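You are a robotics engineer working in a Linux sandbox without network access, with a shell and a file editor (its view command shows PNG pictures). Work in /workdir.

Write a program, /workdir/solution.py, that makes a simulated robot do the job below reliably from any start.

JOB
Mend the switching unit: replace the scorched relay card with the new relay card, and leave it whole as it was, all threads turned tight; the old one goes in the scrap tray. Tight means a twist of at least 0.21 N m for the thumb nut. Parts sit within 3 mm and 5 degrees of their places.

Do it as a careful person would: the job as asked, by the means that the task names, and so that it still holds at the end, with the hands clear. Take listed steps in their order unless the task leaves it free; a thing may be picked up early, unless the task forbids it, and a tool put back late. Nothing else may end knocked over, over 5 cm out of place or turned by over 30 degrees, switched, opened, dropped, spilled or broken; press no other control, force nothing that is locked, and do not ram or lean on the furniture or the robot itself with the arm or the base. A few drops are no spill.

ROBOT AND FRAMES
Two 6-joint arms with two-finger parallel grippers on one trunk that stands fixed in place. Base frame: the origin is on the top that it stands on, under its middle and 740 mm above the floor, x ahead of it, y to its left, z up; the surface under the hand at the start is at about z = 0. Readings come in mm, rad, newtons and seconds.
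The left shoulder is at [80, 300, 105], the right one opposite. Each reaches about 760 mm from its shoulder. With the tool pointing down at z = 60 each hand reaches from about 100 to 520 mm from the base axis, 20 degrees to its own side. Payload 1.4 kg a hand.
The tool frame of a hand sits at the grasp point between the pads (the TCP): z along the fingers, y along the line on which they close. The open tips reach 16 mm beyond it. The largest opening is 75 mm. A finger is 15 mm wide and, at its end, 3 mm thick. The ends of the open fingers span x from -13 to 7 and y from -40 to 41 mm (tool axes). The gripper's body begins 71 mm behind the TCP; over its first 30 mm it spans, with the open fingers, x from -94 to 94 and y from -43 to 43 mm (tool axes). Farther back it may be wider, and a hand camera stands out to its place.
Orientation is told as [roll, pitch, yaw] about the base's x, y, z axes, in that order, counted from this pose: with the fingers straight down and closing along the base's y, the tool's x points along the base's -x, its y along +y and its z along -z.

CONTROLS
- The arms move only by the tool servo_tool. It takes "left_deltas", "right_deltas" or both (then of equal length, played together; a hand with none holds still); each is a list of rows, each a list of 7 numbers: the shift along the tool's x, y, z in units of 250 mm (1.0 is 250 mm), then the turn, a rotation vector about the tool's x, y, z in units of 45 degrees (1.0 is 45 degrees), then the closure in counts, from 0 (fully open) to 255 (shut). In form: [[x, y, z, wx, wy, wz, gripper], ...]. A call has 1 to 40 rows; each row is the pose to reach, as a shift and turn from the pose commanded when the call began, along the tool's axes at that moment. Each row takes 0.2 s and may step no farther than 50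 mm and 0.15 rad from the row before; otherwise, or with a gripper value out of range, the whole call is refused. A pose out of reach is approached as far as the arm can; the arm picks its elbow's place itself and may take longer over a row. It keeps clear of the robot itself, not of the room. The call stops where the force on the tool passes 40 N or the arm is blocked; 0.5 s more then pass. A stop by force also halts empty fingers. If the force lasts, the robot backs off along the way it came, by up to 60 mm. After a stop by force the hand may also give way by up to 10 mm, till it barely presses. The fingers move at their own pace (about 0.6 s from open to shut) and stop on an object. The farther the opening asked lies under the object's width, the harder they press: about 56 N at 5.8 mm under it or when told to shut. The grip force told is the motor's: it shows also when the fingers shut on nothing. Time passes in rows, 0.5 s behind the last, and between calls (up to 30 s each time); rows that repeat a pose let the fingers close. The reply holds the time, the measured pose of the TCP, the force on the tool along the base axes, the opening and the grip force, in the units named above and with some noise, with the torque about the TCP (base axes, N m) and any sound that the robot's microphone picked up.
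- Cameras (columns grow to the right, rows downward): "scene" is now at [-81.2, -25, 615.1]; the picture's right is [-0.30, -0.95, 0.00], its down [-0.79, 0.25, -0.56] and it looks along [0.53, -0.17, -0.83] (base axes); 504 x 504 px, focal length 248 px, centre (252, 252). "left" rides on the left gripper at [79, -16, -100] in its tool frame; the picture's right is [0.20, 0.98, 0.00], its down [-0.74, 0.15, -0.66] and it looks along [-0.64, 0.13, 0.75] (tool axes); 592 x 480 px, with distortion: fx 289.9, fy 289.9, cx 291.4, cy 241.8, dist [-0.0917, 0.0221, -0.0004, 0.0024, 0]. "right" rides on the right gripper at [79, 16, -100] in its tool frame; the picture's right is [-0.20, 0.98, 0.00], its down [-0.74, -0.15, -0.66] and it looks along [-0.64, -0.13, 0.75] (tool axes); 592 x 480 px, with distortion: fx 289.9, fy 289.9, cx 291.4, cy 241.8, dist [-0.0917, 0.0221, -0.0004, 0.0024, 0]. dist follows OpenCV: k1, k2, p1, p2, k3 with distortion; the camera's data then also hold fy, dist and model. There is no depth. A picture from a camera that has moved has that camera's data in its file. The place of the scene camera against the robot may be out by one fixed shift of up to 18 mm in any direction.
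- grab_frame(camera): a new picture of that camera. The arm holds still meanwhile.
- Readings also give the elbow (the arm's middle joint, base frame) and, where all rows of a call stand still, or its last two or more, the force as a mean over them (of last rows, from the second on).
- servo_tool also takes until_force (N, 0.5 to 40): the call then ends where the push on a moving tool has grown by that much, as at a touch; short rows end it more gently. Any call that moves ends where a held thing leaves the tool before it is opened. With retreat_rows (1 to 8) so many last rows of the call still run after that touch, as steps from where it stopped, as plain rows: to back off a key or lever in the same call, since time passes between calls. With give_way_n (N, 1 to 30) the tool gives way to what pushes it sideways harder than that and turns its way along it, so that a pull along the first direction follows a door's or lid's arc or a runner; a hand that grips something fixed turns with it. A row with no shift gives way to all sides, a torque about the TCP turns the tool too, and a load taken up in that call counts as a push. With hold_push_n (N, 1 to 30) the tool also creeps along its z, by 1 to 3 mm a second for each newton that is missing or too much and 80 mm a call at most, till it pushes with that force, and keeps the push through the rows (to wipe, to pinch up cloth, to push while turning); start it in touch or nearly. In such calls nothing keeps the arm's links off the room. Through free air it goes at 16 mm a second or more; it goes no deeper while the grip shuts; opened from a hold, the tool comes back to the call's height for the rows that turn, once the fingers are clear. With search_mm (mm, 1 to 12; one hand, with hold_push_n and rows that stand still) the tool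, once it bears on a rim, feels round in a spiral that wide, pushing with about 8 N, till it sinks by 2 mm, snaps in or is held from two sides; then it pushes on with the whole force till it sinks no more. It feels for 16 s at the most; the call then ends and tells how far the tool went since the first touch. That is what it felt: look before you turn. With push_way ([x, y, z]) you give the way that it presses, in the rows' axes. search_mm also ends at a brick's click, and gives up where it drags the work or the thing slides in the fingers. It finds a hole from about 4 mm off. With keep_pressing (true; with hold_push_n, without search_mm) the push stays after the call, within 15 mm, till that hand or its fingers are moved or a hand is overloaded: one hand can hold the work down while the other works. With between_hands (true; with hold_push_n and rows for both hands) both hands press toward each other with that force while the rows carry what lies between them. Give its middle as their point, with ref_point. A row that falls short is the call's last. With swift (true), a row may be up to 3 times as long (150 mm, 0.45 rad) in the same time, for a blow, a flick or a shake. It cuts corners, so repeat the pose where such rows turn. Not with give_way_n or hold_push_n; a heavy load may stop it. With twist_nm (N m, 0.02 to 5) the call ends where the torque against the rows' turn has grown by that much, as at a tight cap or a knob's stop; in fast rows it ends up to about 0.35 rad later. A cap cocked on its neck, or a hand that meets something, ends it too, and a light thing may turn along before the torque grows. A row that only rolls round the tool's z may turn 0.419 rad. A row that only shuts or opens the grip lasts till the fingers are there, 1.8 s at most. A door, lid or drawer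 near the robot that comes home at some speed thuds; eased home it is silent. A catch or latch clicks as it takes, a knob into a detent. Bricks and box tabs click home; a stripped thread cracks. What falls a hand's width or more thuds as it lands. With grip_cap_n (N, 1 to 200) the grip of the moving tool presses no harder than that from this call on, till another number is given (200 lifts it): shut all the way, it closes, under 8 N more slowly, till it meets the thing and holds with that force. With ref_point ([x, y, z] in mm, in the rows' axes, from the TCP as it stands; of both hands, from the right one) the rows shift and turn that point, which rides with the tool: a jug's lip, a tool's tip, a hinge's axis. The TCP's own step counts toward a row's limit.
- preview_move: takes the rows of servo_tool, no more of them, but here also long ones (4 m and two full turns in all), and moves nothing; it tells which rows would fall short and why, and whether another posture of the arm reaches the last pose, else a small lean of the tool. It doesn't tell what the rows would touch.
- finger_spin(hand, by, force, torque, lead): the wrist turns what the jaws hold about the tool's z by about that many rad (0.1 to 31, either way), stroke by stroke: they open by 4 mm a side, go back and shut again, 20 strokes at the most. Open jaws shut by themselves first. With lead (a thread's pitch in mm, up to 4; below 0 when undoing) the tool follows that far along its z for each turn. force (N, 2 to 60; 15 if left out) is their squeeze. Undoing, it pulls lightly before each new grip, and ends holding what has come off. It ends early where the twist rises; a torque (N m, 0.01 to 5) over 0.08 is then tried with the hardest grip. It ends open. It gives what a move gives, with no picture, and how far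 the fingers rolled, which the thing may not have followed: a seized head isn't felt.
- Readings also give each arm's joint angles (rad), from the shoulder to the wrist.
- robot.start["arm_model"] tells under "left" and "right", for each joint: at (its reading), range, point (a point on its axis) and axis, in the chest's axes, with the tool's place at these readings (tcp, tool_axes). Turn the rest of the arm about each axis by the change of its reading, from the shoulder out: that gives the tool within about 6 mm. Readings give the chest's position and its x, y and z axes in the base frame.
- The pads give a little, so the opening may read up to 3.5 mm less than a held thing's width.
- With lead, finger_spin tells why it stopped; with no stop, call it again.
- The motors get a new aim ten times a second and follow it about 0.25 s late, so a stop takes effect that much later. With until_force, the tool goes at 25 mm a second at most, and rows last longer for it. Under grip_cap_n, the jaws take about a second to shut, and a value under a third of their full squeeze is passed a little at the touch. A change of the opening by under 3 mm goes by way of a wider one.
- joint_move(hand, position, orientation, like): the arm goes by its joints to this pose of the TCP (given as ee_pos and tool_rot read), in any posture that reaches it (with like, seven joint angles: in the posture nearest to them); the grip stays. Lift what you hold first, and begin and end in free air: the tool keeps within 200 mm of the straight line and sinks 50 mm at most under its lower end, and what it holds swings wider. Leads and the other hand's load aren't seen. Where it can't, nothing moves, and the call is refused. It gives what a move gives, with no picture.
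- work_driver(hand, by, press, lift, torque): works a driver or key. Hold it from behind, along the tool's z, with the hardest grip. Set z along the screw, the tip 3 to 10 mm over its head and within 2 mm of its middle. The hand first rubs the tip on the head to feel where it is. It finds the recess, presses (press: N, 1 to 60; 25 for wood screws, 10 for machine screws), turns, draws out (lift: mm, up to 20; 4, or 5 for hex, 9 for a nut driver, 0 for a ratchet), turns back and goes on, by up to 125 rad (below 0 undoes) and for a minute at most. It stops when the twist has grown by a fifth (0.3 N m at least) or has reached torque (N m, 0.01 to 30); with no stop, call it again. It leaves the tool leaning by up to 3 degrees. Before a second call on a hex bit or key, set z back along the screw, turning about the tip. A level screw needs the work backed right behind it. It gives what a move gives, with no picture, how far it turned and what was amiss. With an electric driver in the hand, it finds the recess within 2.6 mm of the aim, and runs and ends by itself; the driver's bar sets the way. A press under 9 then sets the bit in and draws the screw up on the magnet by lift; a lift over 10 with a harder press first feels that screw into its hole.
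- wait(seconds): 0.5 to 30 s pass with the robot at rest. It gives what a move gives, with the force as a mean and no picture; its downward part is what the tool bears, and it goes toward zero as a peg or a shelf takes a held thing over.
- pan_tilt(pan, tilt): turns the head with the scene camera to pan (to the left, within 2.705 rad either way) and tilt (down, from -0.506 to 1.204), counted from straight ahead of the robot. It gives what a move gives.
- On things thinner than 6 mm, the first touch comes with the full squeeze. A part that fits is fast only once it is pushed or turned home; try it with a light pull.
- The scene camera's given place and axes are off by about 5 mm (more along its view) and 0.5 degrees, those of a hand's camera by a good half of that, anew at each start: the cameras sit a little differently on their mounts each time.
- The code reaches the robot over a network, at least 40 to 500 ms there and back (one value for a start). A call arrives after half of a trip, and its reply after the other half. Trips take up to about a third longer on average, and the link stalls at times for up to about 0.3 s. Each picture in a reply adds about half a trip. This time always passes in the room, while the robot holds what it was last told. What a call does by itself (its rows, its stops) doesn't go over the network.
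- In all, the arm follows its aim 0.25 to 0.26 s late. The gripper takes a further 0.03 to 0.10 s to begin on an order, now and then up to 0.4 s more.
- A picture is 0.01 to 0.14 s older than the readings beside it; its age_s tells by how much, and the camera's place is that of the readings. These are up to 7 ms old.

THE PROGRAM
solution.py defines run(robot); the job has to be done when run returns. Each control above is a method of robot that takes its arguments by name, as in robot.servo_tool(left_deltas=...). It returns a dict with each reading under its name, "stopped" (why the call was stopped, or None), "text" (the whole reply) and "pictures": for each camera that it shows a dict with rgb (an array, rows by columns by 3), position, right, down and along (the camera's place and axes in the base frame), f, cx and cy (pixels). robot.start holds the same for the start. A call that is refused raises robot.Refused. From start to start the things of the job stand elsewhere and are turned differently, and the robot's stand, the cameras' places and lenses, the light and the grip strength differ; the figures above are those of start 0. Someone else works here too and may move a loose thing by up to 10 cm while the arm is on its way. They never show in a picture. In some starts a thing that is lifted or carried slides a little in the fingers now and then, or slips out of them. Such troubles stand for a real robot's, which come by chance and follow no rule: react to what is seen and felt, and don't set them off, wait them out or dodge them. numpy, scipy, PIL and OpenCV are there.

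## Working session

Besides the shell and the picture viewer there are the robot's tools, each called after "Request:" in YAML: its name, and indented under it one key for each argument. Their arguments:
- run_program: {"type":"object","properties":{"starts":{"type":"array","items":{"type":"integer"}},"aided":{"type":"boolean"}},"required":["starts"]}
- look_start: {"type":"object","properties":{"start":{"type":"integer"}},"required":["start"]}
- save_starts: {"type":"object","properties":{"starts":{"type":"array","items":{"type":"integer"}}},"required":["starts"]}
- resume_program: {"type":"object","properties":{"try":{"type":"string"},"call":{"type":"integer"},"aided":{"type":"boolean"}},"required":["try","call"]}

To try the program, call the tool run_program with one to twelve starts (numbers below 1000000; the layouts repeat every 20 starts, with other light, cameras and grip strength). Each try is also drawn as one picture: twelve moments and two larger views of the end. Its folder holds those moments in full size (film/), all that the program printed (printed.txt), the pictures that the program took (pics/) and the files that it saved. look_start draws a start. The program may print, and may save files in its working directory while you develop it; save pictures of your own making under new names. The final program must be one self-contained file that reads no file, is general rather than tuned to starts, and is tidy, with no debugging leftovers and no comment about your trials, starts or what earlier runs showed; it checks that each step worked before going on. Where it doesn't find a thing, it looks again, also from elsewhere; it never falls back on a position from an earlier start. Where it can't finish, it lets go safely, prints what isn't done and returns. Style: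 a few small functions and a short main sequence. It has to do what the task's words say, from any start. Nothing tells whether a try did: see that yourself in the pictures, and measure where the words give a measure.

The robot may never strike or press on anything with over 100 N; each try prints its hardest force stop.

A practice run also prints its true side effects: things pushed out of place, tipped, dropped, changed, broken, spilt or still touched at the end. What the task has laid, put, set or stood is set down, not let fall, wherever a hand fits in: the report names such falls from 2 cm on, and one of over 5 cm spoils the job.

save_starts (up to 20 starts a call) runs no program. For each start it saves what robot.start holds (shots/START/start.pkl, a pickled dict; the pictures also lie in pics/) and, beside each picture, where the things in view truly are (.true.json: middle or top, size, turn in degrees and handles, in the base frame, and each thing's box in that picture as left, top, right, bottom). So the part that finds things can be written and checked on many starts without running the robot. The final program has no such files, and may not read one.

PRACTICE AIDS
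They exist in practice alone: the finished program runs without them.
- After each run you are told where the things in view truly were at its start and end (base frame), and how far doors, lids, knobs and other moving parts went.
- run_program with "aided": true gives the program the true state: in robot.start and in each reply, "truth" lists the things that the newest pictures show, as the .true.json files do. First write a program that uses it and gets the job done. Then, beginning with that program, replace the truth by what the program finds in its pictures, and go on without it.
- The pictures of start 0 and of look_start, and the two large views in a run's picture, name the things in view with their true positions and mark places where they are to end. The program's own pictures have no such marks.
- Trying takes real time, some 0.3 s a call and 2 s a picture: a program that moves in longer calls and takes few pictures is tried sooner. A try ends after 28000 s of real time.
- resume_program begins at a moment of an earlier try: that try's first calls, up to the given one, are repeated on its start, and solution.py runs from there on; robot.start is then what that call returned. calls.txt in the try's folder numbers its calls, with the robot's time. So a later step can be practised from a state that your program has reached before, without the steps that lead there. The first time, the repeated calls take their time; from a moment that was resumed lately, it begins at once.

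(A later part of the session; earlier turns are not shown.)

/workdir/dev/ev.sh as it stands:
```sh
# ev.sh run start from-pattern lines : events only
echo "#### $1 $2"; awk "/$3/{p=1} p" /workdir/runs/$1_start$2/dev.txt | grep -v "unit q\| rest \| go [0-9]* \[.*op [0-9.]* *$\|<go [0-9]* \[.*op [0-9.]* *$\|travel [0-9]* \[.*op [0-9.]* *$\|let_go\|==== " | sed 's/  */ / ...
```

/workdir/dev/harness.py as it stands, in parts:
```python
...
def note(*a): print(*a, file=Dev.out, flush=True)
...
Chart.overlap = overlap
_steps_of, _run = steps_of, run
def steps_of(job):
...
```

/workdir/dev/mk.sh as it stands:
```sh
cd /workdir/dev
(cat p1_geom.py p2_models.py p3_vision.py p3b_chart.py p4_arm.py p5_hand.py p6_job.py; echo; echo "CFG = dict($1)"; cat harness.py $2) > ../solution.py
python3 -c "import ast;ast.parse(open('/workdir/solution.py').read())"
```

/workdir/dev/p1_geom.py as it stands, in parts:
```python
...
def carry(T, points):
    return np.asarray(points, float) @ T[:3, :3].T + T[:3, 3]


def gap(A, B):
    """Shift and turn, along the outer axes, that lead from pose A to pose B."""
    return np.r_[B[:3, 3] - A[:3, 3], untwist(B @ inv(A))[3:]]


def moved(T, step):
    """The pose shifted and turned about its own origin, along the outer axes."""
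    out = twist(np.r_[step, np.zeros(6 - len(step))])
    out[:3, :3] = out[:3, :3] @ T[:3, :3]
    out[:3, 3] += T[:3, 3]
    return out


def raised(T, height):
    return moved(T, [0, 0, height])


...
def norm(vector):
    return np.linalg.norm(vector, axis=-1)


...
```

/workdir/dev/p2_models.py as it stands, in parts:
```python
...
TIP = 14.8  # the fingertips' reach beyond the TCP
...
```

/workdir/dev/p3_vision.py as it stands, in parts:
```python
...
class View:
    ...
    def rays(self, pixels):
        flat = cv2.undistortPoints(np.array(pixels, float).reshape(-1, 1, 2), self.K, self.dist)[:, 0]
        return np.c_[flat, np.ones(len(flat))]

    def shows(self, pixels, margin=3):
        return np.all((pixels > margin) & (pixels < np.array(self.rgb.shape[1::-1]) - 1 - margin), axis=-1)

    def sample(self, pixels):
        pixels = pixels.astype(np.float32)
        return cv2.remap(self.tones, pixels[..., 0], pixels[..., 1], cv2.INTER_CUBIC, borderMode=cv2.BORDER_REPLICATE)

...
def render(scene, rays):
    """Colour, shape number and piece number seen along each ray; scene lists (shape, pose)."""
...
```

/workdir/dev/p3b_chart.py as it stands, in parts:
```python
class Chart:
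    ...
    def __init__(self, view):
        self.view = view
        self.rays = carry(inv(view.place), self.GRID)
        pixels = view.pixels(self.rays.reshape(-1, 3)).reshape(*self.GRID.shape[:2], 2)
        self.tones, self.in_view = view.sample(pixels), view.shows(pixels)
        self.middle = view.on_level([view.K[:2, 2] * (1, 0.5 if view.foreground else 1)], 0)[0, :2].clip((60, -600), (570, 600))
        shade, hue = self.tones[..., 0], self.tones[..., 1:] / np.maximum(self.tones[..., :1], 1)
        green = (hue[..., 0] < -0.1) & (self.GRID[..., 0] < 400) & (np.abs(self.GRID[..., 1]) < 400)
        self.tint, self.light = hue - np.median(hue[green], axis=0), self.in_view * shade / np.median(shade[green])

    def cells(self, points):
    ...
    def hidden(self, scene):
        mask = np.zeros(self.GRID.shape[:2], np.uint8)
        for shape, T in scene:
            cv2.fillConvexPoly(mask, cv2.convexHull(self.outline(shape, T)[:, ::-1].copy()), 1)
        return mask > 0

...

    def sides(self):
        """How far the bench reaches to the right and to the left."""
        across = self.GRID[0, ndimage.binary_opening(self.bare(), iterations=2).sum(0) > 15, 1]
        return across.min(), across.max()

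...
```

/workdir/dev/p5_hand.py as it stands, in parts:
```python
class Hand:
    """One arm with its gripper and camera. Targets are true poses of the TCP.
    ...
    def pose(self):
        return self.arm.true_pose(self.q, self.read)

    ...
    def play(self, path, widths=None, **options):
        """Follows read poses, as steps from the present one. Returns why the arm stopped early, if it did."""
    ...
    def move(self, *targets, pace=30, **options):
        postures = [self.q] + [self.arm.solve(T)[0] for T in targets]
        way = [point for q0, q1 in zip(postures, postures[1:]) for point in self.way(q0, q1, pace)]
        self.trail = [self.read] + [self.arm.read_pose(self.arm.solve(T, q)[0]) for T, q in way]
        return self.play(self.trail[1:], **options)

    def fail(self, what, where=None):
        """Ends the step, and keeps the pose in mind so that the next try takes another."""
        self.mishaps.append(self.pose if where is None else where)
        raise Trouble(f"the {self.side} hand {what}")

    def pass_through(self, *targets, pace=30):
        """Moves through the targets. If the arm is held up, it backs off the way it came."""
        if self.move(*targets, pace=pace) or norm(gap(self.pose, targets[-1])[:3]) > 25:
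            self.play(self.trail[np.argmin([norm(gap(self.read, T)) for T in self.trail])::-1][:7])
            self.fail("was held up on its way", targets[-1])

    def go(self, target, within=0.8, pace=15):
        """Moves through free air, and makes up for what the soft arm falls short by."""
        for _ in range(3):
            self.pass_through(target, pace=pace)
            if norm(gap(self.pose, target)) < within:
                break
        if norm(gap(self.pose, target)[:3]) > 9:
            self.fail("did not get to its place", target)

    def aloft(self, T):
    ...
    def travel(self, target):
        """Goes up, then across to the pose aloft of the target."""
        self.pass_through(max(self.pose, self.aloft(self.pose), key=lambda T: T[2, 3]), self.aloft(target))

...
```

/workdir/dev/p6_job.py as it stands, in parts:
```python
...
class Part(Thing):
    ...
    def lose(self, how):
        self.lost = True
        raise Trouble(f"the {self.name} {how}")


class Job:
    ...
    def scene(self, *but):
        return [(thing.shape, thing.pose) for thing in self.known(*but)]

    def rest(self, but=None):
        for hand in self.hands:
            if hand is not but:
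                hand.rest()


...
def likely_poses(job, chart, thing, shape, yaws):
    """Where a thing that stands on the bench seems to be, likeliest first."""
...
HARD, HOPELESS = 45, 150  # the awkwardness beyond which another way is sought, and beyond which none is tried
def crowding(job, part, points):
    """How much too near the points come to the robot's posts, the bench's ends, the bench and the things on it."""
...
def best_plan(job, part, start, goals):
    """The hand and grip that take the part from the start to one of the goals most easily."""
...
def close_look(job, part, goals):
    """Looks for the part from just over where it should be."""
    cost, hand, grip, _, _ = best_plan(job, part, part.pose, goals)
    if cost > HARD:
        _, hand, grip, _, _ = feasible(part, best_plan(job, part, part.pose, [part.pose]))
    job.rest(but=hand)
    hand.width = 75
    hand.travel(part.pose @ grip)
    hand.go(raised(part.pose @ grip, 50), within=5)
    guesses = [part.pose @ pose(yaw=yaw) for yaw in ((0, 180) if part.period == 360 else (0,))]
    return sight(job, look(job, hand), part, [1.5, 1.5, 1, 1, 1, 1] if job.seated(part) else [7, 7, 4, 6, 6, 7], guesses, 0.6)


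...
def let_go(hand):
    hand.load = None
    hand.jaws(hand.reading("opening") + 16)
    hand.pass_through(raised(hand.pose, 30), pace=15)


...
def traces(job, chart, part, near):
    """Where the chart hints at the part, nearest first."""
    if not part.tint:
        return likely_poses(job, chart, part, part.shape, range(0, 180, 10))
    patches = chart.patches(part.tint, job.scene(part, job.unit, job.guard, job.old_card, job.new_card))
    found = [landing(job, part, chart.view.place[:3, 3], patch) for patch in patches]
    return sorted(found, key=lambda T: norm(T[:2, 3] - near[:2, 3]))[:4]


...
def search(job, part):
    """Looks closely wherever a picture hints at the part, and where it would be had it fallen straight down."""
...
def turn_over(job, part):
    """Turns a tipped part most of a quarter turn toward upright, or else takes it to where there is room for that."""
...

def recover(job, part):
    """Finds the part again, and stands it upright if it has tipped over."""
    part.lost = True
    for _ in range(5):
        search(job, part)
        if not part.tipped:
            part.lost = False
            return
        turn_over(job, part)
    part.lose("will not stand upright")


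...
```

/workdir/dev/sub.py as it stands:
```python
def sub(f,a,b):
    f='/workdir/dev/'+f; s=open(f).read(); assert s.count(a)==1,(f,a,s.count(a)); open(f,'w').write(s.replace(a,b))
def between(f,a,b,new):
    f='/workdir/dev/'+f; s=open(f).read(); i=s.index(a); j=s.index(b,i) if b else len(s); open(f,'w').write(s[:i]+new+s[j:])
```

View /workdir/pics/a.png

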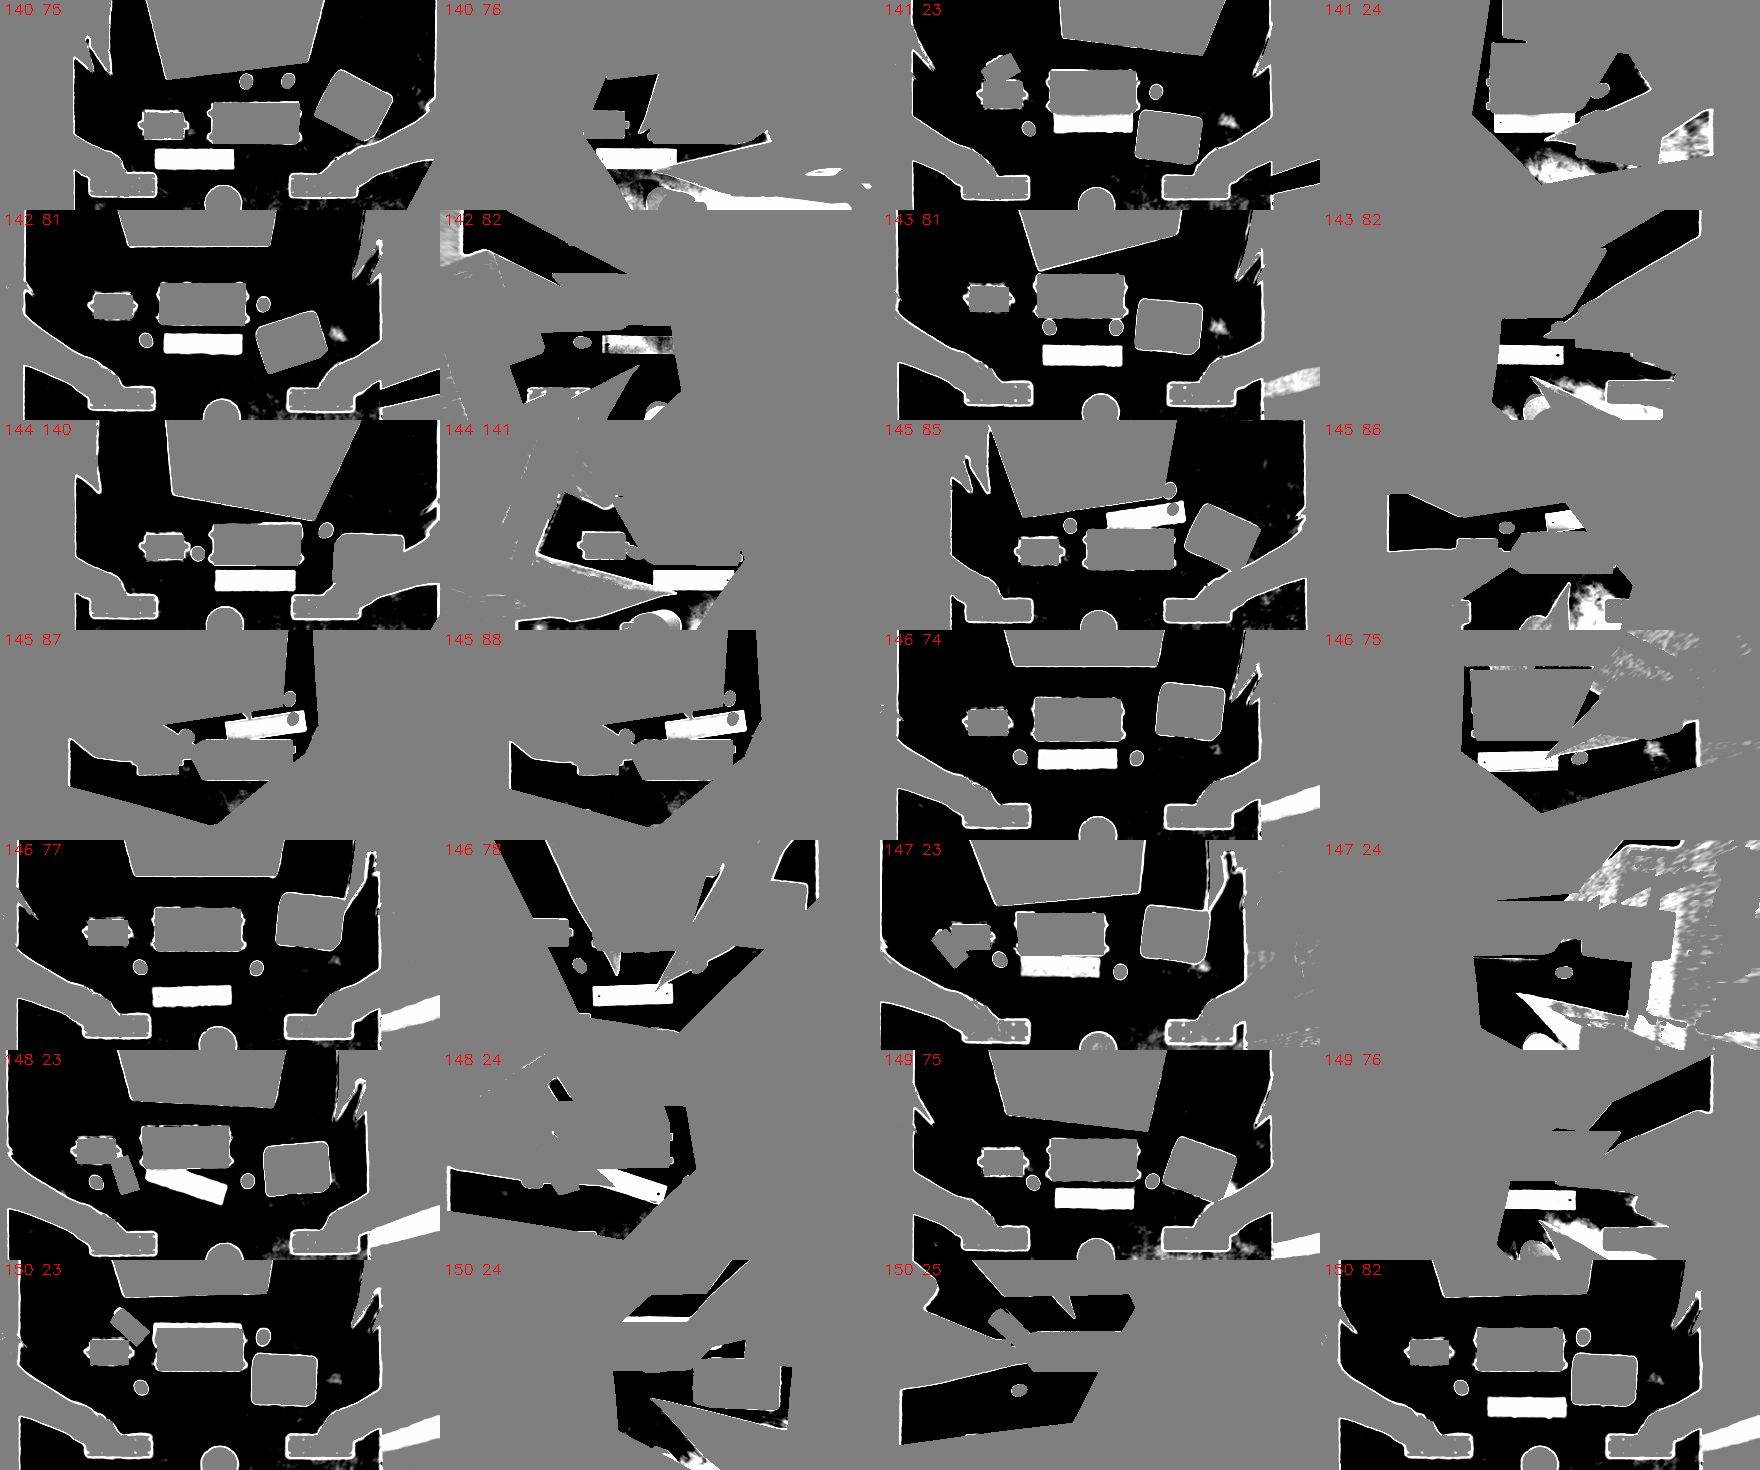

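```bash
cd /workdir/dev; cat > e2.py <<'E'
from sub import *
sub('p3b_chart.py','''        self.tones, self.in_view = view.sample(pixels), view.shows(pixels)
''','''        fingers = render(view.foreground, self.rays.reshape(-1, 3))[1].reshape(self.GRID.shape[:2]) == 0
        self.tones, self.in_view = view.sample(pixels), view.shows(pixels) & ~fingers
''')
sub('p3b_chart.py','''        green = (hue[..., 0] < -0.1) & (self.GRID[..., 0] < 400) & (np.abs(self.GRID[..., 1]) < 400)
        self.tint, self.light = hue - np.median(hue[green], axis=0), self.in_view * shade / np.median(shade[green])
''','''        green = self.in_view & (hue[..., 0] < -0.1) & (np.abs(self.GRID).max(-1) < 420)
        green |= not green.any()
        self.bench_hue = np.median(hue[green], axis=0)
        self.tint, self.light = hue - self.bench_hue, self.in_view * shade / np.median(shade[green])
''')
sub('p3b_chart.py','''    def sides(self):''','''    def veil(self, shape, scene):
        """How well and where a clear oblong shows best, by the paler green of the bench under it."""
        paleness = cv2.blur(-self.tint @ self.bench_hue / norm(self.bench_hue) ** 2, (2, 2))
        votes = np.interp(paleness, [0.08, 0.22, 0.55, 0.7], [-0.5, 0.5, 0.5, 0]) * (self.light > 0.45) * ~self.hidden(scene)
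        window, found = self.GRID[:91, :91] - self.GRID[45, 45], []
        for yaw in range(0, 180, 6):
            beyond = (np.abs(carry(pose(yaw=-yaw), window)) - shape.corners.max(0))[..., :2].max(-1)
            inside, rim = beyond <= 2, (2 < beyond) & (beyond < 17)
            score = cv2.filter2D(votes, -1, inside / inside.sum() - rim / rim.sum(), borderType=cv2.BORDER_CONSTANT)
            found.append((score.max(), pose(*self.GRID.reshape(-1, 3)[score.argmax()], yaw)))
        return max(found, key=first)

    def sides(self):''')
sub('p6_job.py','''    if not part.tint:
        return likely_poses(''','''    if part is job.guard:
        score, where = chart.veil(part.shape, job.scene(part))
        return [where] if score > 0.45 else []
    if not part.tint:
        return likely_poses(''')
sub('p5_hand.py','''        """Moves through free air, and makes up for what the soft arm falls short by."""
        for _ in range(3):
            self.pass_through(target, pace=pace)
            if norm(gap(self.pose, target)) < within:
                break
        if norm(gap(self.pose, target)[:3]) > 9:
            self.fail("did not get to its place", target)
''','''        """Moves through free air, and makes up for what the soft arm falls short by. If that is in vain, it eases off."""
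        misses = []
        for _ in range(3):
            self.pass_through(target, pace=pace)
            misses.append(gap(self.pose, target))
            if norm(misses[-1]) < within:
                return
        if norm(misses[-1][:3]) > 9:
            self.play([moved(self.read, -sum(misses))])
            self.fail("did not get to its place", target)
''')
sub('harness.py','_steps_of, _run = steps_of, run','''_go = Hand.go
def go(self, target, within=0.8, pace=15):
    _go(self, target, within, pace); m = gap(self.pose, target)
    if norm(m) >= within and norm(m[:3]) > 2.5: note('     GOMISS %.1f' % norm(m[:3]), m)
go.__code__ = go.__code__.replace(co_name='step'); Hand.go = go
_steps_of, _run = steps_of, run''')
E
python3 e2.py; sh mk.sh ""; grep -h -A1 "identify True" ../runs/024_*/dev.txt ../runs/023_*/dev.txt | grep "guard q" | cut -c1-60; sh ev.sh 024 141 DROP 40;  sh ev.sh 024 147 DROP 24
```

```text
     guard q1.00 n221 [-101.8  175.8   -0.6    0.1   -0.4   
     guard q0.77 n159 [ -86.4   -2.     2.5   -1.9   -2.2 -1
     guard q1.00 n234 [-113.9   -2.5   -0.5    0.1   -0.3   
     guard q1.00 n219 [-166.6   -6.3   -1.2   -0.1   -0.1   
     guard q1.00 n220 [-101.2    2.5   -1.     0.1   -0.3   
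     guard q0.63 n102 [ 25.8 -27.7  53.8  -0.    0.6   0. ] 
     guard q0.86 n92 [-23.6  14.5  37.8   0.3   0.  179.9] d
     guard q0.75 n113 [ -31.     0.7   38.6   -2.4   -0.2 -1
     guard q0.69 n136 [-32.7   2.3  23.   -0.5   0.2  -0.1] 
     guard q0.77 n154 [ -34.    -0.9   27.    -0.2   -0.2 -1
     guard q1.00 n243 [-118.7    3.1   -0.5   -0.    -0.3   
     guard q0.96 n272 [-189.5   17.3   -0.8    0.1    0.8   
     guard q0.96 n213 [-92.3   6.8   0.4   1.   -0.5 178.4] 
     guard q0.95 n184 [-104.2   -0.7   10.3   -3.2    4.4  1
     guard q0.98 n221 [-110.3   -2.4    0.6    0.4   -0.3  1
     guard q0.87 n166 [-0.3 -1.3 65.2 -0.2 -0.2 -0.3] d [-0.
     guard q0.99 n229 [-164.6  -15.7   -1.6   -1.4    0.7   
     guard q0.74 n159 [16.8 -1.5 31.7 -2.5  6.1 -1.6] d [ 0.
     guard q1.00 n242 [-114.5  -10.1   -1.2   -0.4   -0.4   
     guard q0.97 n177 [-108.8   84.3   -0.9    0.9   -0.6  1
     guard q0.93 n204 [-100.7   39.4    0.5    1.     1.   1
     guard q0.89 n218 [-173.2   37.4   -1.5   -0.5    0.6   
     guard q1.00 n252 [-115.9  -11.5   -0.7    0.3    0.1   
#### 024 141
!!!! DROP guard 3
!!!! TROUBLE the guard slipped out of the fingers
!!!! SEARCH guard
172 t321 R rest 18 [285.9 -348.5 169.6 0.2 -0.4 -11.1] op 0.0 
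173 PIC 23 scene survey<charts
177 PIC 24 left look<look_at
 identify True trace [-109.7 20.9 0 ] [([-86, -1, 4.]), -90.0, 0)]
 guard q0.77 n159 [-86.4 -2 2.5 -1.9 -2.2 -179.2] d [0 0 0 0 0 0.] err [-0.2 -1.1 2.5] true yaw 0.0 tilt 0
178 t336 L rest 16 [271.3 387.9 165.2 0.3 0.2 22.9] op 75.1 
179 PIC 25 scene survey<lay_aside<persist
182 PIC 26 left look<close_look
 guard q1.00 n287 [-85.7 -0.8 -0.5 -0.1 1.9 0 ] d [0.7 1.2 -3 -2 -0.3 -0.7] err [0.5 0.2 -0.5] true yaw 0.0 tilt 0
 plan guard 50.0 left [0 45 15.5 0 0 -90 ] [210 36 0 0 0 0.2]
186 PIC 27 left look<reach_round
 guard q0.96 n269 [-85.2 -1.1 -1.3 0 1.9 0 ] d [0.5 -0.3 -0.8 0 0 0.1] err [1 -0.1 -1.3] true yaw 0.0 tilt 0
188 t372 L go 3 [253.8 65.6 42.8 -0.5 0.8 -89.8] op 75.0 stopped in row 3 (left hand): the force on the tool passed its limit at 40 N (the readings are from after the sto
189 t373 L pass_through<go<reach_round 1 [256.6 60.5 38.8 -0.2 -0.5 -90 ] op 74.5 
!!!! TROUBLE the left hand was held up on its way
190 t378 L rest 22 [279.8 386.5 149.5 -0.4 1 22 ] op 75.0 
191 PIC 28 scene survey<lay_aside<persist
194 PIC 29 right look<close_look
 guard q1.00 n296 [-85.4 -0.4 -1.3 0.4 0.8 0.3] d [-0.3 0.7 -0.1 0.4 -1.1 0.2] err [0.6 0.6 -1.3] true yaw 0.0 tilt 0
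 plan guard 50.5 right [0 -45 15.5 0 0 90 ] [210 36 0 0 0 0.2]
198 PIC 30 right look<reach_round
 guard q1.00 n296 [-85.1 -0.1 -1.6 0.5 0.8 0.3] d [0.3 0.3 -0.2 0.1 0 0 ] err [1 0.9 -1.6] true yaw 0.0 tilt 0
201 t410 R go 3 [256 -36 42.3 -0.8 1.8 90.3] op 74.9 stopped in row 2 (right hand): the force on the tool passed its limit at 42 N (the readings are from after the stop);
202 t411 R pass_through<go<reach_round 1 [259.1 -29.5 38.3 -1.3 0.6 90.3] op 74.8 
!!!! TROUBLE the right hand was held up on its way
203 t415 R rest 20 [290.4 -342.1 143 1.2 2.3 -10.9] op 74.9 
204 t417 R pass_through<rest<rest 7 [280.6 -234.4 151.7 -0.7 0.4 23.5] op 74.9 
!!!! TROUBLE the right hand was held up on its way
205 t420 R rest 8 [286.2 -344.8 169.3 0 -0.5 -10.6] op 74.9 
206 PIC 31 scene survey<lay_aside<persist
209 PIC 32 left look<close_look
 guard q0.84 n195 [-85.6 -2.8 -0.3 0 3.8 0 ] d [-0.6 -2.7 1.3 -0.5 2.9 -0.3] err [0.6 -1.8 -0.3] true yaw 0.0 tilt 0
 plan guard 59.8 left [0 51.5 16.6 0 -26 -90 ] [210 36 0 0 0 0.2]
!!!! TROUBLE the left hand did not get to its place
213 t449 L rest 22 [278.5 384.9 145.5 1.2 0 21.3] op 74.9 
214 t451 L pass_through<rest<rest 7 [290.3 267.7 150.7 -5.5 -7.7 -16.6] op 74.9 
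!!!! TROUBLE the left hand was held up on its way
#### 024 147
!!!! DROP guard 3
!!!! TROUBLE the guard slipped out of the fingers
!!!! SEARCH guard
183 t397 L rest 24 [215.4 467.6 170.8 -0.1 -2.9 47.2] op 0.1 
184 PIC 23 scene survey<charts
187 PIC 24 left look<look_at
 identify True trace [-114.5 -1.6 0 ] [([-92, 3, 4.]), -91.0, 0)]
 guard q0.96 n213 [-92.3 6.8 0.4 1 -0.5 178.4] d [0 0 0 0 0 0.] err [-0.2 3.9 0.3] true yaw -1.0 tilt 0
188 t418 L rest 26 [218.5 467.1 170.4 0 -2.9 46.9] op 75.2 
189 PIC 25 scene survey<lay_aside<persist
192 PIC 26 right look<close_look
 guard q0.95 n257 [-91.8 4 -1.1 0.2 0.2 -1.3] d [0.5 -2.8 -1.5 1.2 -0.3 0.3] err [0.2 1 -1.1] true yaw -1.0 tilt 0
 plan guard 29.6 right [0 -48.6 16.5 0 -14 90 ] [222 108 0 0 0 0.1]
196 PIC 27 right look<reach_round
 guard q0.98 n289 [-91.6 4.2 -1.2 0.2 0.1 -1.2] d [0.2 0.2 -0.1 0 -0.1 0 ] err [0.4 1.2 -1.2] true yaw -1.0 tilt 0
!!!! TROUBLE the right hand did not get to its place
200 t450 R rest 18 [305.3 -262.2 103.8 -0.4 3.2 9.3] op 75.0 
201 t453 R pass_through<rest<rest 8 [265.5 -104.3 147 1 -6.5 47.2] op 75.0 
202 t455 R rest 8 [292.4 -267.4 168.5 0.1 -0.3 7.8] op 75.0 
203 PIC 28 scene survey<lay_aside<persist
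206 PIC 29 left look<close_look
 guard q0.82 n228 [-92.3 3.2 0 -0.1 0.2 -1.3] d [-0.7 -1 1.2 -0.3 0.1 -0.1] err [-0.3 0.2 0 ] true yaw -1.0 tilt 0
 plan guard 29.6 left [0 45 15.5 0 0 -90 ] [222 108 0 0 0 0.1]
210 PIC 30 left look<reach_round
```

```bash
cd /workdir/dev; cat > e3.py <<'E'
from sub import *
sub('p5_hand.py','''    def pass_through(self, *targets, pace=30):
        """Moves through the targets. If the arm is held up, it backs off the way it came."""
        if self.move(*targets, pace=pace) or norm(gap(self.pose, targets[-1])[:3]) > 25:
            self.play(self.trail[np.argmin([norm(gap(self.read, T)) for T in self.trail])::-1][:7])
            self.fail("was held up on its way", targets[-1])
''','''    def back_off(self, path, target):
        self.play(path if self.load else path + [raised(path[-1], 30)])
        self.fail("was held up on its way", target)

    def pass_through(self, *targets, pace=30):
        """Moves through the targets. If the arm is held up, it backs off the way it came."""
        if self.move(*targets, pace=pace) or norm(gap(self.pose, targets[-1])[:3]) > 25:
            self.back_off(self.trail[np.argmin([norm(gap(self.read, T)) for T in self.trail])::-1][:7], targets[-1])
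''')
sub('p5_hand.py','''            self.play([moved(self.read, -sum(misses))])
            self.fail("did not get to its place", target)
''','''            self.back_off([moved(self.read, -sum(misses))], target)
''')
sub('p5_hand.py',' falls short by. If that is in vain, it eases off."""',' falls short by."""')
sub('p6_job.py','''def recover(job, part):
    """Finds the part again, and stands it upright if it has tipped over."""
    part.lost = True
    for _ in range(5):
        search(job, part)
        if not part.tipped:
            part.lost = False
            return
        turn_over(job, part)
    part.lose("will not stand upright")
''','''def draw_clear(job, guard):
    """If the fingers have no room beside the guard, slides it sideways with their tips. Tells whether it did."""
    plans = [best_plan(job, guard, T, [T]) for T in (guard.pose @ pose(x) for x in (0, -35, 35))]
    costs = [plan.cost + crowding(job, guard, carry(raised(plan.goal, 8), guard.footprint)) for plan in plans]
    if guard.pose[2, 3] > 5 or min(costs) > min(costs[0] - 15, HOPELESS):
        return False
    _, hand, grip, _, goal = plans[np.argmin(costs)]
    press = moved(grip, -carry(grip, (0, 0, TIP)))
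    job.rest(but=hand)
    hand.width = 10
    hand.travel(guard.pose @ press)
    hand.go(raised(guard.pose @ press, 14), within=2)
    hand.move(guard.pose @ press, goal @ press, pace=4)
    let_go(hand)
    return True


def recover(job, part):
    """Finds the part again, and sees to it that it stands upright and can be gripped."""
    part.lost = True
    for _ in range(5):
        search(job, part)
        if part.tipped:
            turn_over(job, part)
        elif not (part is job.guard and draw_clear(job, part)):
            part.lost = False
            return
    part.lose("cannot be got at")
''')
sub('p6_job.py','guesses, 0.6)\n    found = []','guesses, 0.7)\n    found = []')
E
python3 e3.py; grep -m1 -B2 "PIC 85 " ../runs/024_start145/dev.txt | cut -c1-80;  sh mk.sh "any=[dict(t=321,resume=(24,141,6),pic=23,stop=7),dict(t=397,resume=(24,147,6),pic=23,stop=7),dict(t=900,resume=(24,145,13),pic=85)]"
```

```text
!!!! SEARCH guard
392 t695 R move<pass_through<rest 23 [ 235.2 -450.2  170.9   -0.1   -1.8  -40.9]
393 PIC 85 scene survey<charts<search<search
```

Request:
resume_program:
  try: "024_start141"
  call: 173
  aided: true

```text
start 141: the program ran to its end; ended at 427 s after 51 calls; force stops 0; side effects: none; picture: runs/027_start141/film.png
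truly, at the start (base frame, mm): relay card middle [403.0, 280.0, 17.0], turned -56.0 degrees; clear guard middle [338.0, 8.0, 68.0], turned -90.0 degrees; link plug middle [338.0, 60.0, 50.0], turned -90.0 degrees; thumb nut middle [338.0, 106.0, 79.0], turned -90.0 degrees; link plug middle [338.0, -44.0, 50.0], turned -90.0 degrees; thumb nut middle [338.0, -90.0, 79.0], turned -90.0 degrees; scorched relay card middle [338.0, 8.0, 41.0], turned -90.0 degrees; scrap tray top [200.0, -209.0, 4.0], turned -98.0 degrees; scrap tray middle [200.0, -209.0, 15.0], turned -98.0 degrees; leaflet middle [577.0, -123.0, 133.0], turned -97.0 degrees
truly, at the end (base frame, mm): relay card middle [403.0, 280.0, 17.0], turned -56.0 degrees; clear guard middle [229.0, 26.0, 4.0], turned -90.0 degrees; link plug middle [338.0, 60.0, 50.0], turned -90.0 degrees; thumb nut middle [231.0, 197.0, 8.0], turned 40.0 degrees; link plug middle [338.0, -44.0, 50.0], turned -90.0 degrees; thumb nut middle [339.0, -178.0, 8.0], turned -89.0 degrees; scorched relay card middle [338.0, 8.0, 41.0], turned -90.0 degrees; scrap tray top [200.0, -209.0, 4.0], turned -98.0 degrees; scrap tray middle [200.0, -209.0, 15.0], turned -98.0 degrees; leaflet middle [577.0, -123.0, 133.0], turned -97.0 degrees
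The switching unit is mended.
calls 224 pics 12 real 181 cpu 13 last step 7
```

```bash
cd /workdir/dev; grep -v "unit q" ../runs/027_start141/dev.txt | sed 's/  */ /g; s/move<pass_through<//; s/\[ /[/g' | cut -c1-170 | head -50
```

```text
==== step 6 lay_aside guard call 173 real 129 cpu 1
!!!! SEARCH guard
174 PIC 0 scene survey<charts<search<search
175 t329 L travel 29 [263.4 18.9 120.7 -0. -0.1 -144. ] F [-1.7, 5.5, -3.0] Mz 0.06 op 75.1 
176 t330 L go 3 [259.8 19. 82.1 0. 0.1 -144.6] F [-0.3, 0.8, 0.9] Mz 0.03 op 75.1 
177 PIC 1 left look<look_at<search<search
 identify True trace [-82.3 0.4 -0. ] [(array([-86., -1., 4.]), -90.0, 0)]
 guard q0.94 n131 [-84. -1.9 0.7 -0.2 5.7 0.1] d [-0.2 0. 0.1 0. 0. -0. ] err [2.4 -0.9 0.7] true yaw 0.0 tilt 0
178 t335 L travel 12 [262. 14.6 115.2 -5.6 -0.2 -90.2] F [-3.4, 6.1, -2.7] Mz -0.02 op 10.3 
179 t337 L go 6 [260.7 14.7 31.2 -5.6 -0.3 -89.7] F [0.3, 0.3, 1.3] Mz -0.04 op 10.3 
180 t338 L go 1 [260.7 15.9 29.9 -5.6 -0.3 -89.6] F [-1.3, -0.1, 1.4] Mz -0.02 op 10.3 
181 t341 L move<draw_clear<recover 13 [236.3 14.6 23.8 -3.6 -0.5 -89.8] F [2.8, -1.1, 3.6] Mz -0.05 op 10.4 
182 t342 L jaws<let_go<draw_clear 1 [231.6 14.4 24.7 -4.8 -0.7 -89.2] F [1.9, -2.3, 3.2] Mz -0.03 op 26.4 
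183 t343 L let_go 2 [229.6 17.7 44.1 -5.6 0.9 -89.3] F [-0.3, 1.3, -2.5] Mz -0.02 op 26.3 
!!!! SEARCH guard
184 t348 L rest 22 [271.2 387.1 165.4 -0.8 0.9 22. ] F [-2.6, -0.6, -2.8] Mz -0.05 op 26.3 
185 PIC 2 scene survey<charts<search<search
186 t355 L travel 29 [255.7 22.8 118.5 -0.3 0.3 -145.1] F [-2.5, 6.2, -2.9] Mz 0.01 op 75.0 
187 t356 L go 3 [252.5 14.8 81. 0.4 0.2 -146. ] F [0.1, -0.2, 1.3] Mz -0.01 op 75.0 
188 PIC 3 left look<look_at<search<search
 identify True trace [-91.3 0.4 -0. ] [(array([-96., 0., 4.]), -90.0, 0)]
 guard q0.99 n238 [-95.7 -0.9 -1. -0.5 0.9 -0.1] d [0. -0. -0. 0. 0. -0.] err [0.4 -0.8 -1. ] true yaw 0.0 tilt 0
189 t366 L rest 31 [271.1 388.5 168.5 0.1 -0.1 22.1] F [-1.6, -1.5, -1.8] Mz 0.0 op 75.0 
190 t370 R travel 18 [250.3 20.7 119.4 0.7 -0.2 89.4] F [-4.4, -8.9, -4.7] Mz -0.04 op 10.0 
191 t372 R go 7 [247. 14.1 32.3 1.2 0.8 90. ] F [0.5, 1.2, 2.4] Mz -0.04 op 10.0 
192 t373 R go 1 [247.7 16.3 25.9 0.9 0.6 90.2] F [5.9, 7.5, 1.3] Mz 0.05 op 10.0 
193 t376 R move<draw_clear<recover 12 [226.6 19.2 22.7 -2.1 -0.4 90.4] F [2.2, 2.2, 4.4] Mz -0.01 op 9.9 
194 t377 R jaws<let_go<draw_clear 1 [225.7 19.4 23.3 -2.2 -0.3 90.7] F [3.5, 2.1, 5.4] Mz 0.0 op 25.7 
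195 t378 R let_go 3 [217.6 15.2 39.1 -0.1 1.4 90.6] F [0.4, -0.1, -1.3] Mz 0.05 op 26.1 
!!!! SEARCH guard
196 t383 R rest 21 [281.9 -344.4 166.7 0.8 1.2 -11.6] F [-4.3, 1.8, -4.6] Mz -0.03 op 26.1 
197 PIC 4 scene survey<charts<search<search
198 t388 L travel 22 [236.1 18. 120.9 -0.1 -0.3 -102.4] F [-3.2, 8.0, -4.6] Mz -0.06 op 75.0 
199 t390 L go 3 [234.8 17.5 83.9 -0.1 -0.2 -103.1] F [1.8, -0.7, 1.8] Mz 0.02 op 75.0 
200 PIC 5 left look<look_at<search<search
 identify True trace [-109.3 0.5 -0. ] [(array([-115., 0., 4.]), -90.0, 0)]
 guard q1.00 n221 [-114.6 0.7 -0. -0.1 0.1 0.3] d [-0. 0. -0. -0. 0. 0.] err [0.4 0.7 -0. ] true yaw 0.0 tilt 0
201 t397 L rest 23 [278.6 385.1 166.2 0.6 -0.1 21.6] F [-3.7, -1.0, -4.0] Mz -0.03 op 75.0 
202 PIC 6 scene survey<lay_aside<persist
203 t402 L travel 20 [227.7 65.6 122.2 -0.3 -0.2 -88.9] F [-2.6, 6.7, -3.2] Mz -0.04 op 75.0 
204 t404 L go 4 [229.5 62.1 67.6 -0. -0.7 -89.4] F [2.7, -4.5, 2.4] Mz 0.02 op 75.0 
205 PIC 7 left look<close_look<pick<lay_aside
 guard q1.00 n289 [-114.6 -0.4 -0.4 -0.2 0.1 0.1] d [0. -1. -0.4 -0. -0.1 -0.1] err [0.4 -0.3 -0.4] true yaw 0.0 tilt 0
 plan guard 0.1 left [-0. 45. 15.5 0. 0. -90. ] [234. 36. 0. 0. 0. 0.2]
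206 t405 L go 3 [228.1 61.9 29.2 -0.2 -0.3 -89.9] F [0.9, -1.1, 2.0] Mz 0.04 op 75.0 
207 PIC 8 left look<reach_round<take_hold<pick
 guard q1.00 n254 [-114.2 -0.5 -0.9 -0.3 0.3 0.1] d [0.3 -0.2 -0.5 -0.1 0.2 0. ] err [0.8 -0.5 -1. ] true yaw 0.0 tilt 0
208 t406 L go 2 [229.4 61. 14.7 -0.3 -0.3 -89.7] F [-3.3, 5.3, 1.0] Mz -0.11 op 74.9 
209 t407 L go 1 [229.8 60.7 14.7 -0.2 -0.3 -89.7] F [0.4, -1.3, 3.8] Mz -0.04 op 74.9 
210 t408 L go 1 [229.8 61.2 14.8 -0.2 -0.3 -89.7] F [1.4, -2.4, 2.2] Mz -0.01 op 74.9 
```

Request:
resume_program:
  try: "024_start147"
  call: 184
  aided: true

```text
start 147: the program ran to its end; ended at 496 s after 40 calls; force stops 0; side effects: none; picture: runs/028_start147/film.png
truly, at the start (base frame, mm): relay card middle [299.0, 432.0, 17.0], turned -144.0 degrees; clear guard middle [338.0, 108.0, 68.0], turned -90.0 degrees; link plug middle [338.0, 160.0, 50.0], turned -90.0 degrees; thumb nut middle [338.0, 206.0, 79.0], turned -90.0 degrees; link plug middle [338.0, 56.0, 50.0], turned -90.0 degrees; thumb nut middle [338.0, 10.0, 79.0], turned -90.0 degrees; scorched relay card middle [338.0, 108.0, 41.0], turned -90.0 degrees; scrap tray top [332.0, -217.0, 4.0], turned -97.0 degrees; scrap tray middle [332.0, -217.0, 15.0], turned -97.0 degrees; leaflet middle [545.0, 100.0, 133.0], turned -85.0 degrees
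truly, at the end (base frame, mm): relay card middle [299.0, 432.0, 17.0], turned -144.0 degrees; clear guard middle [225.0, 103.0, 4.0], turned -90.0 degrees; link plug middle [338.0, 160.0, 50.0], turned -90.0 degrees; thumb nut middle [264.0, 286.0, 8.0], turned 66.0 degrees; link plug middle [338.0, 56.0, 50.0], turned -90.0 degrees; thumb nut middle [230.0, -64.0, 8.0], turned 37.0 degrees; scorched relay card middle [338.0, 108.0, 41.0], turned -90.0 degrees; scrap tray top [332.0, -217.0, 4.0], turned -97.0 degrees; scrap tray middle [332.0, -217.0, 15.0], turned -97.0 degrees
The switching unit is mended.
calls 224 pics 10 real 199 cpu 11 last step 7
```

Request:
resume_program:
  try: "024_start145"
  call: 393
  aided: true

```text
start 145: the program ran to its end; ended at 1104 s after 215 calls; force stops 0; side effects: none; picture: runs/029_start145/film.png
truly, at the start (base frame, mm): relay card middle [145.0, 167.0, 13.0], turned 139.0 degrees; clear guard middle [238.0, -92.0, 68.0], turned -90.0 degrees; link plug middle [238.0, -40.0, 50.0], turned -90.0 degrees; thumb nut middle [238.0, 6.0, 79.0], turned -90.0 degrees; link plug middle [238.0, -144.0, 50.0], turned -90.0 degrees; thumb nut middle [238.0, -190.0, 79.0], turned -90.0 degrees; scorched relay card middle [238.0, -92.0, 41.0], turned -90.0 degrees; scrap tray top [269.0, -361.0, 4.0], turned -115.0 degrees; scrap tray middle [269.0, -361.0, 15.0], turned -115.0 degrees; leaflet middle [467.0, 32.0, 133.0], turned -82.0 degrees
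truly, at the end (base frame, mm): relay card middle [238.0, -92.0, 41.0], turned -90.0 degrees; clear guard middle [238.0, -92.0, 67.0], turned -90.0 degrees; link plug middle [238.0, -40.0, 50.0], turned -90.0 degrees; thumb nut middle [238.0, 6.0, 79.0], turned -20.0 degrees; link plug middle [238.0, -144.0, 50.0], turned -90.0 degrees; thumb nut middle [238.0, -190.0, 79.0], turned 0.0 degrees; scorched relay card middle [268.0, -363.0, 15.0], turned -115.0 degrees; scrap tray top [269.0, -361.0, 4.0], turned -115.0 degrees; scrap tray middle [269.0, -361.0, 15.0], turned -115.0 degrees; leaflet middle [467.0, 32.0, 133.0], turned -82.0 degrees
The switching unit is mended.
calls 608 pics 36 real 521 cpu 28 last step 16
```

```bash
cd /workdir/dev; cat > e4.py <<'E'
from sub import *
sub('p6_job.py','for x in (0, -35, 35))]','for x in (0, -45, 45))]')
sub('p6_job.py','''    hand.move(guard.pose @ press, goal @ press, pace=4)
    let_go(hand)
''','''    hand.pass_through(guard.pose @ press, goal @ press, raised(goal @ press, 45), pace=4)
''')
E
python3 e4.py; sh mk.sh "anydrop=[(9,10)]"
```

```text
(no output)
```

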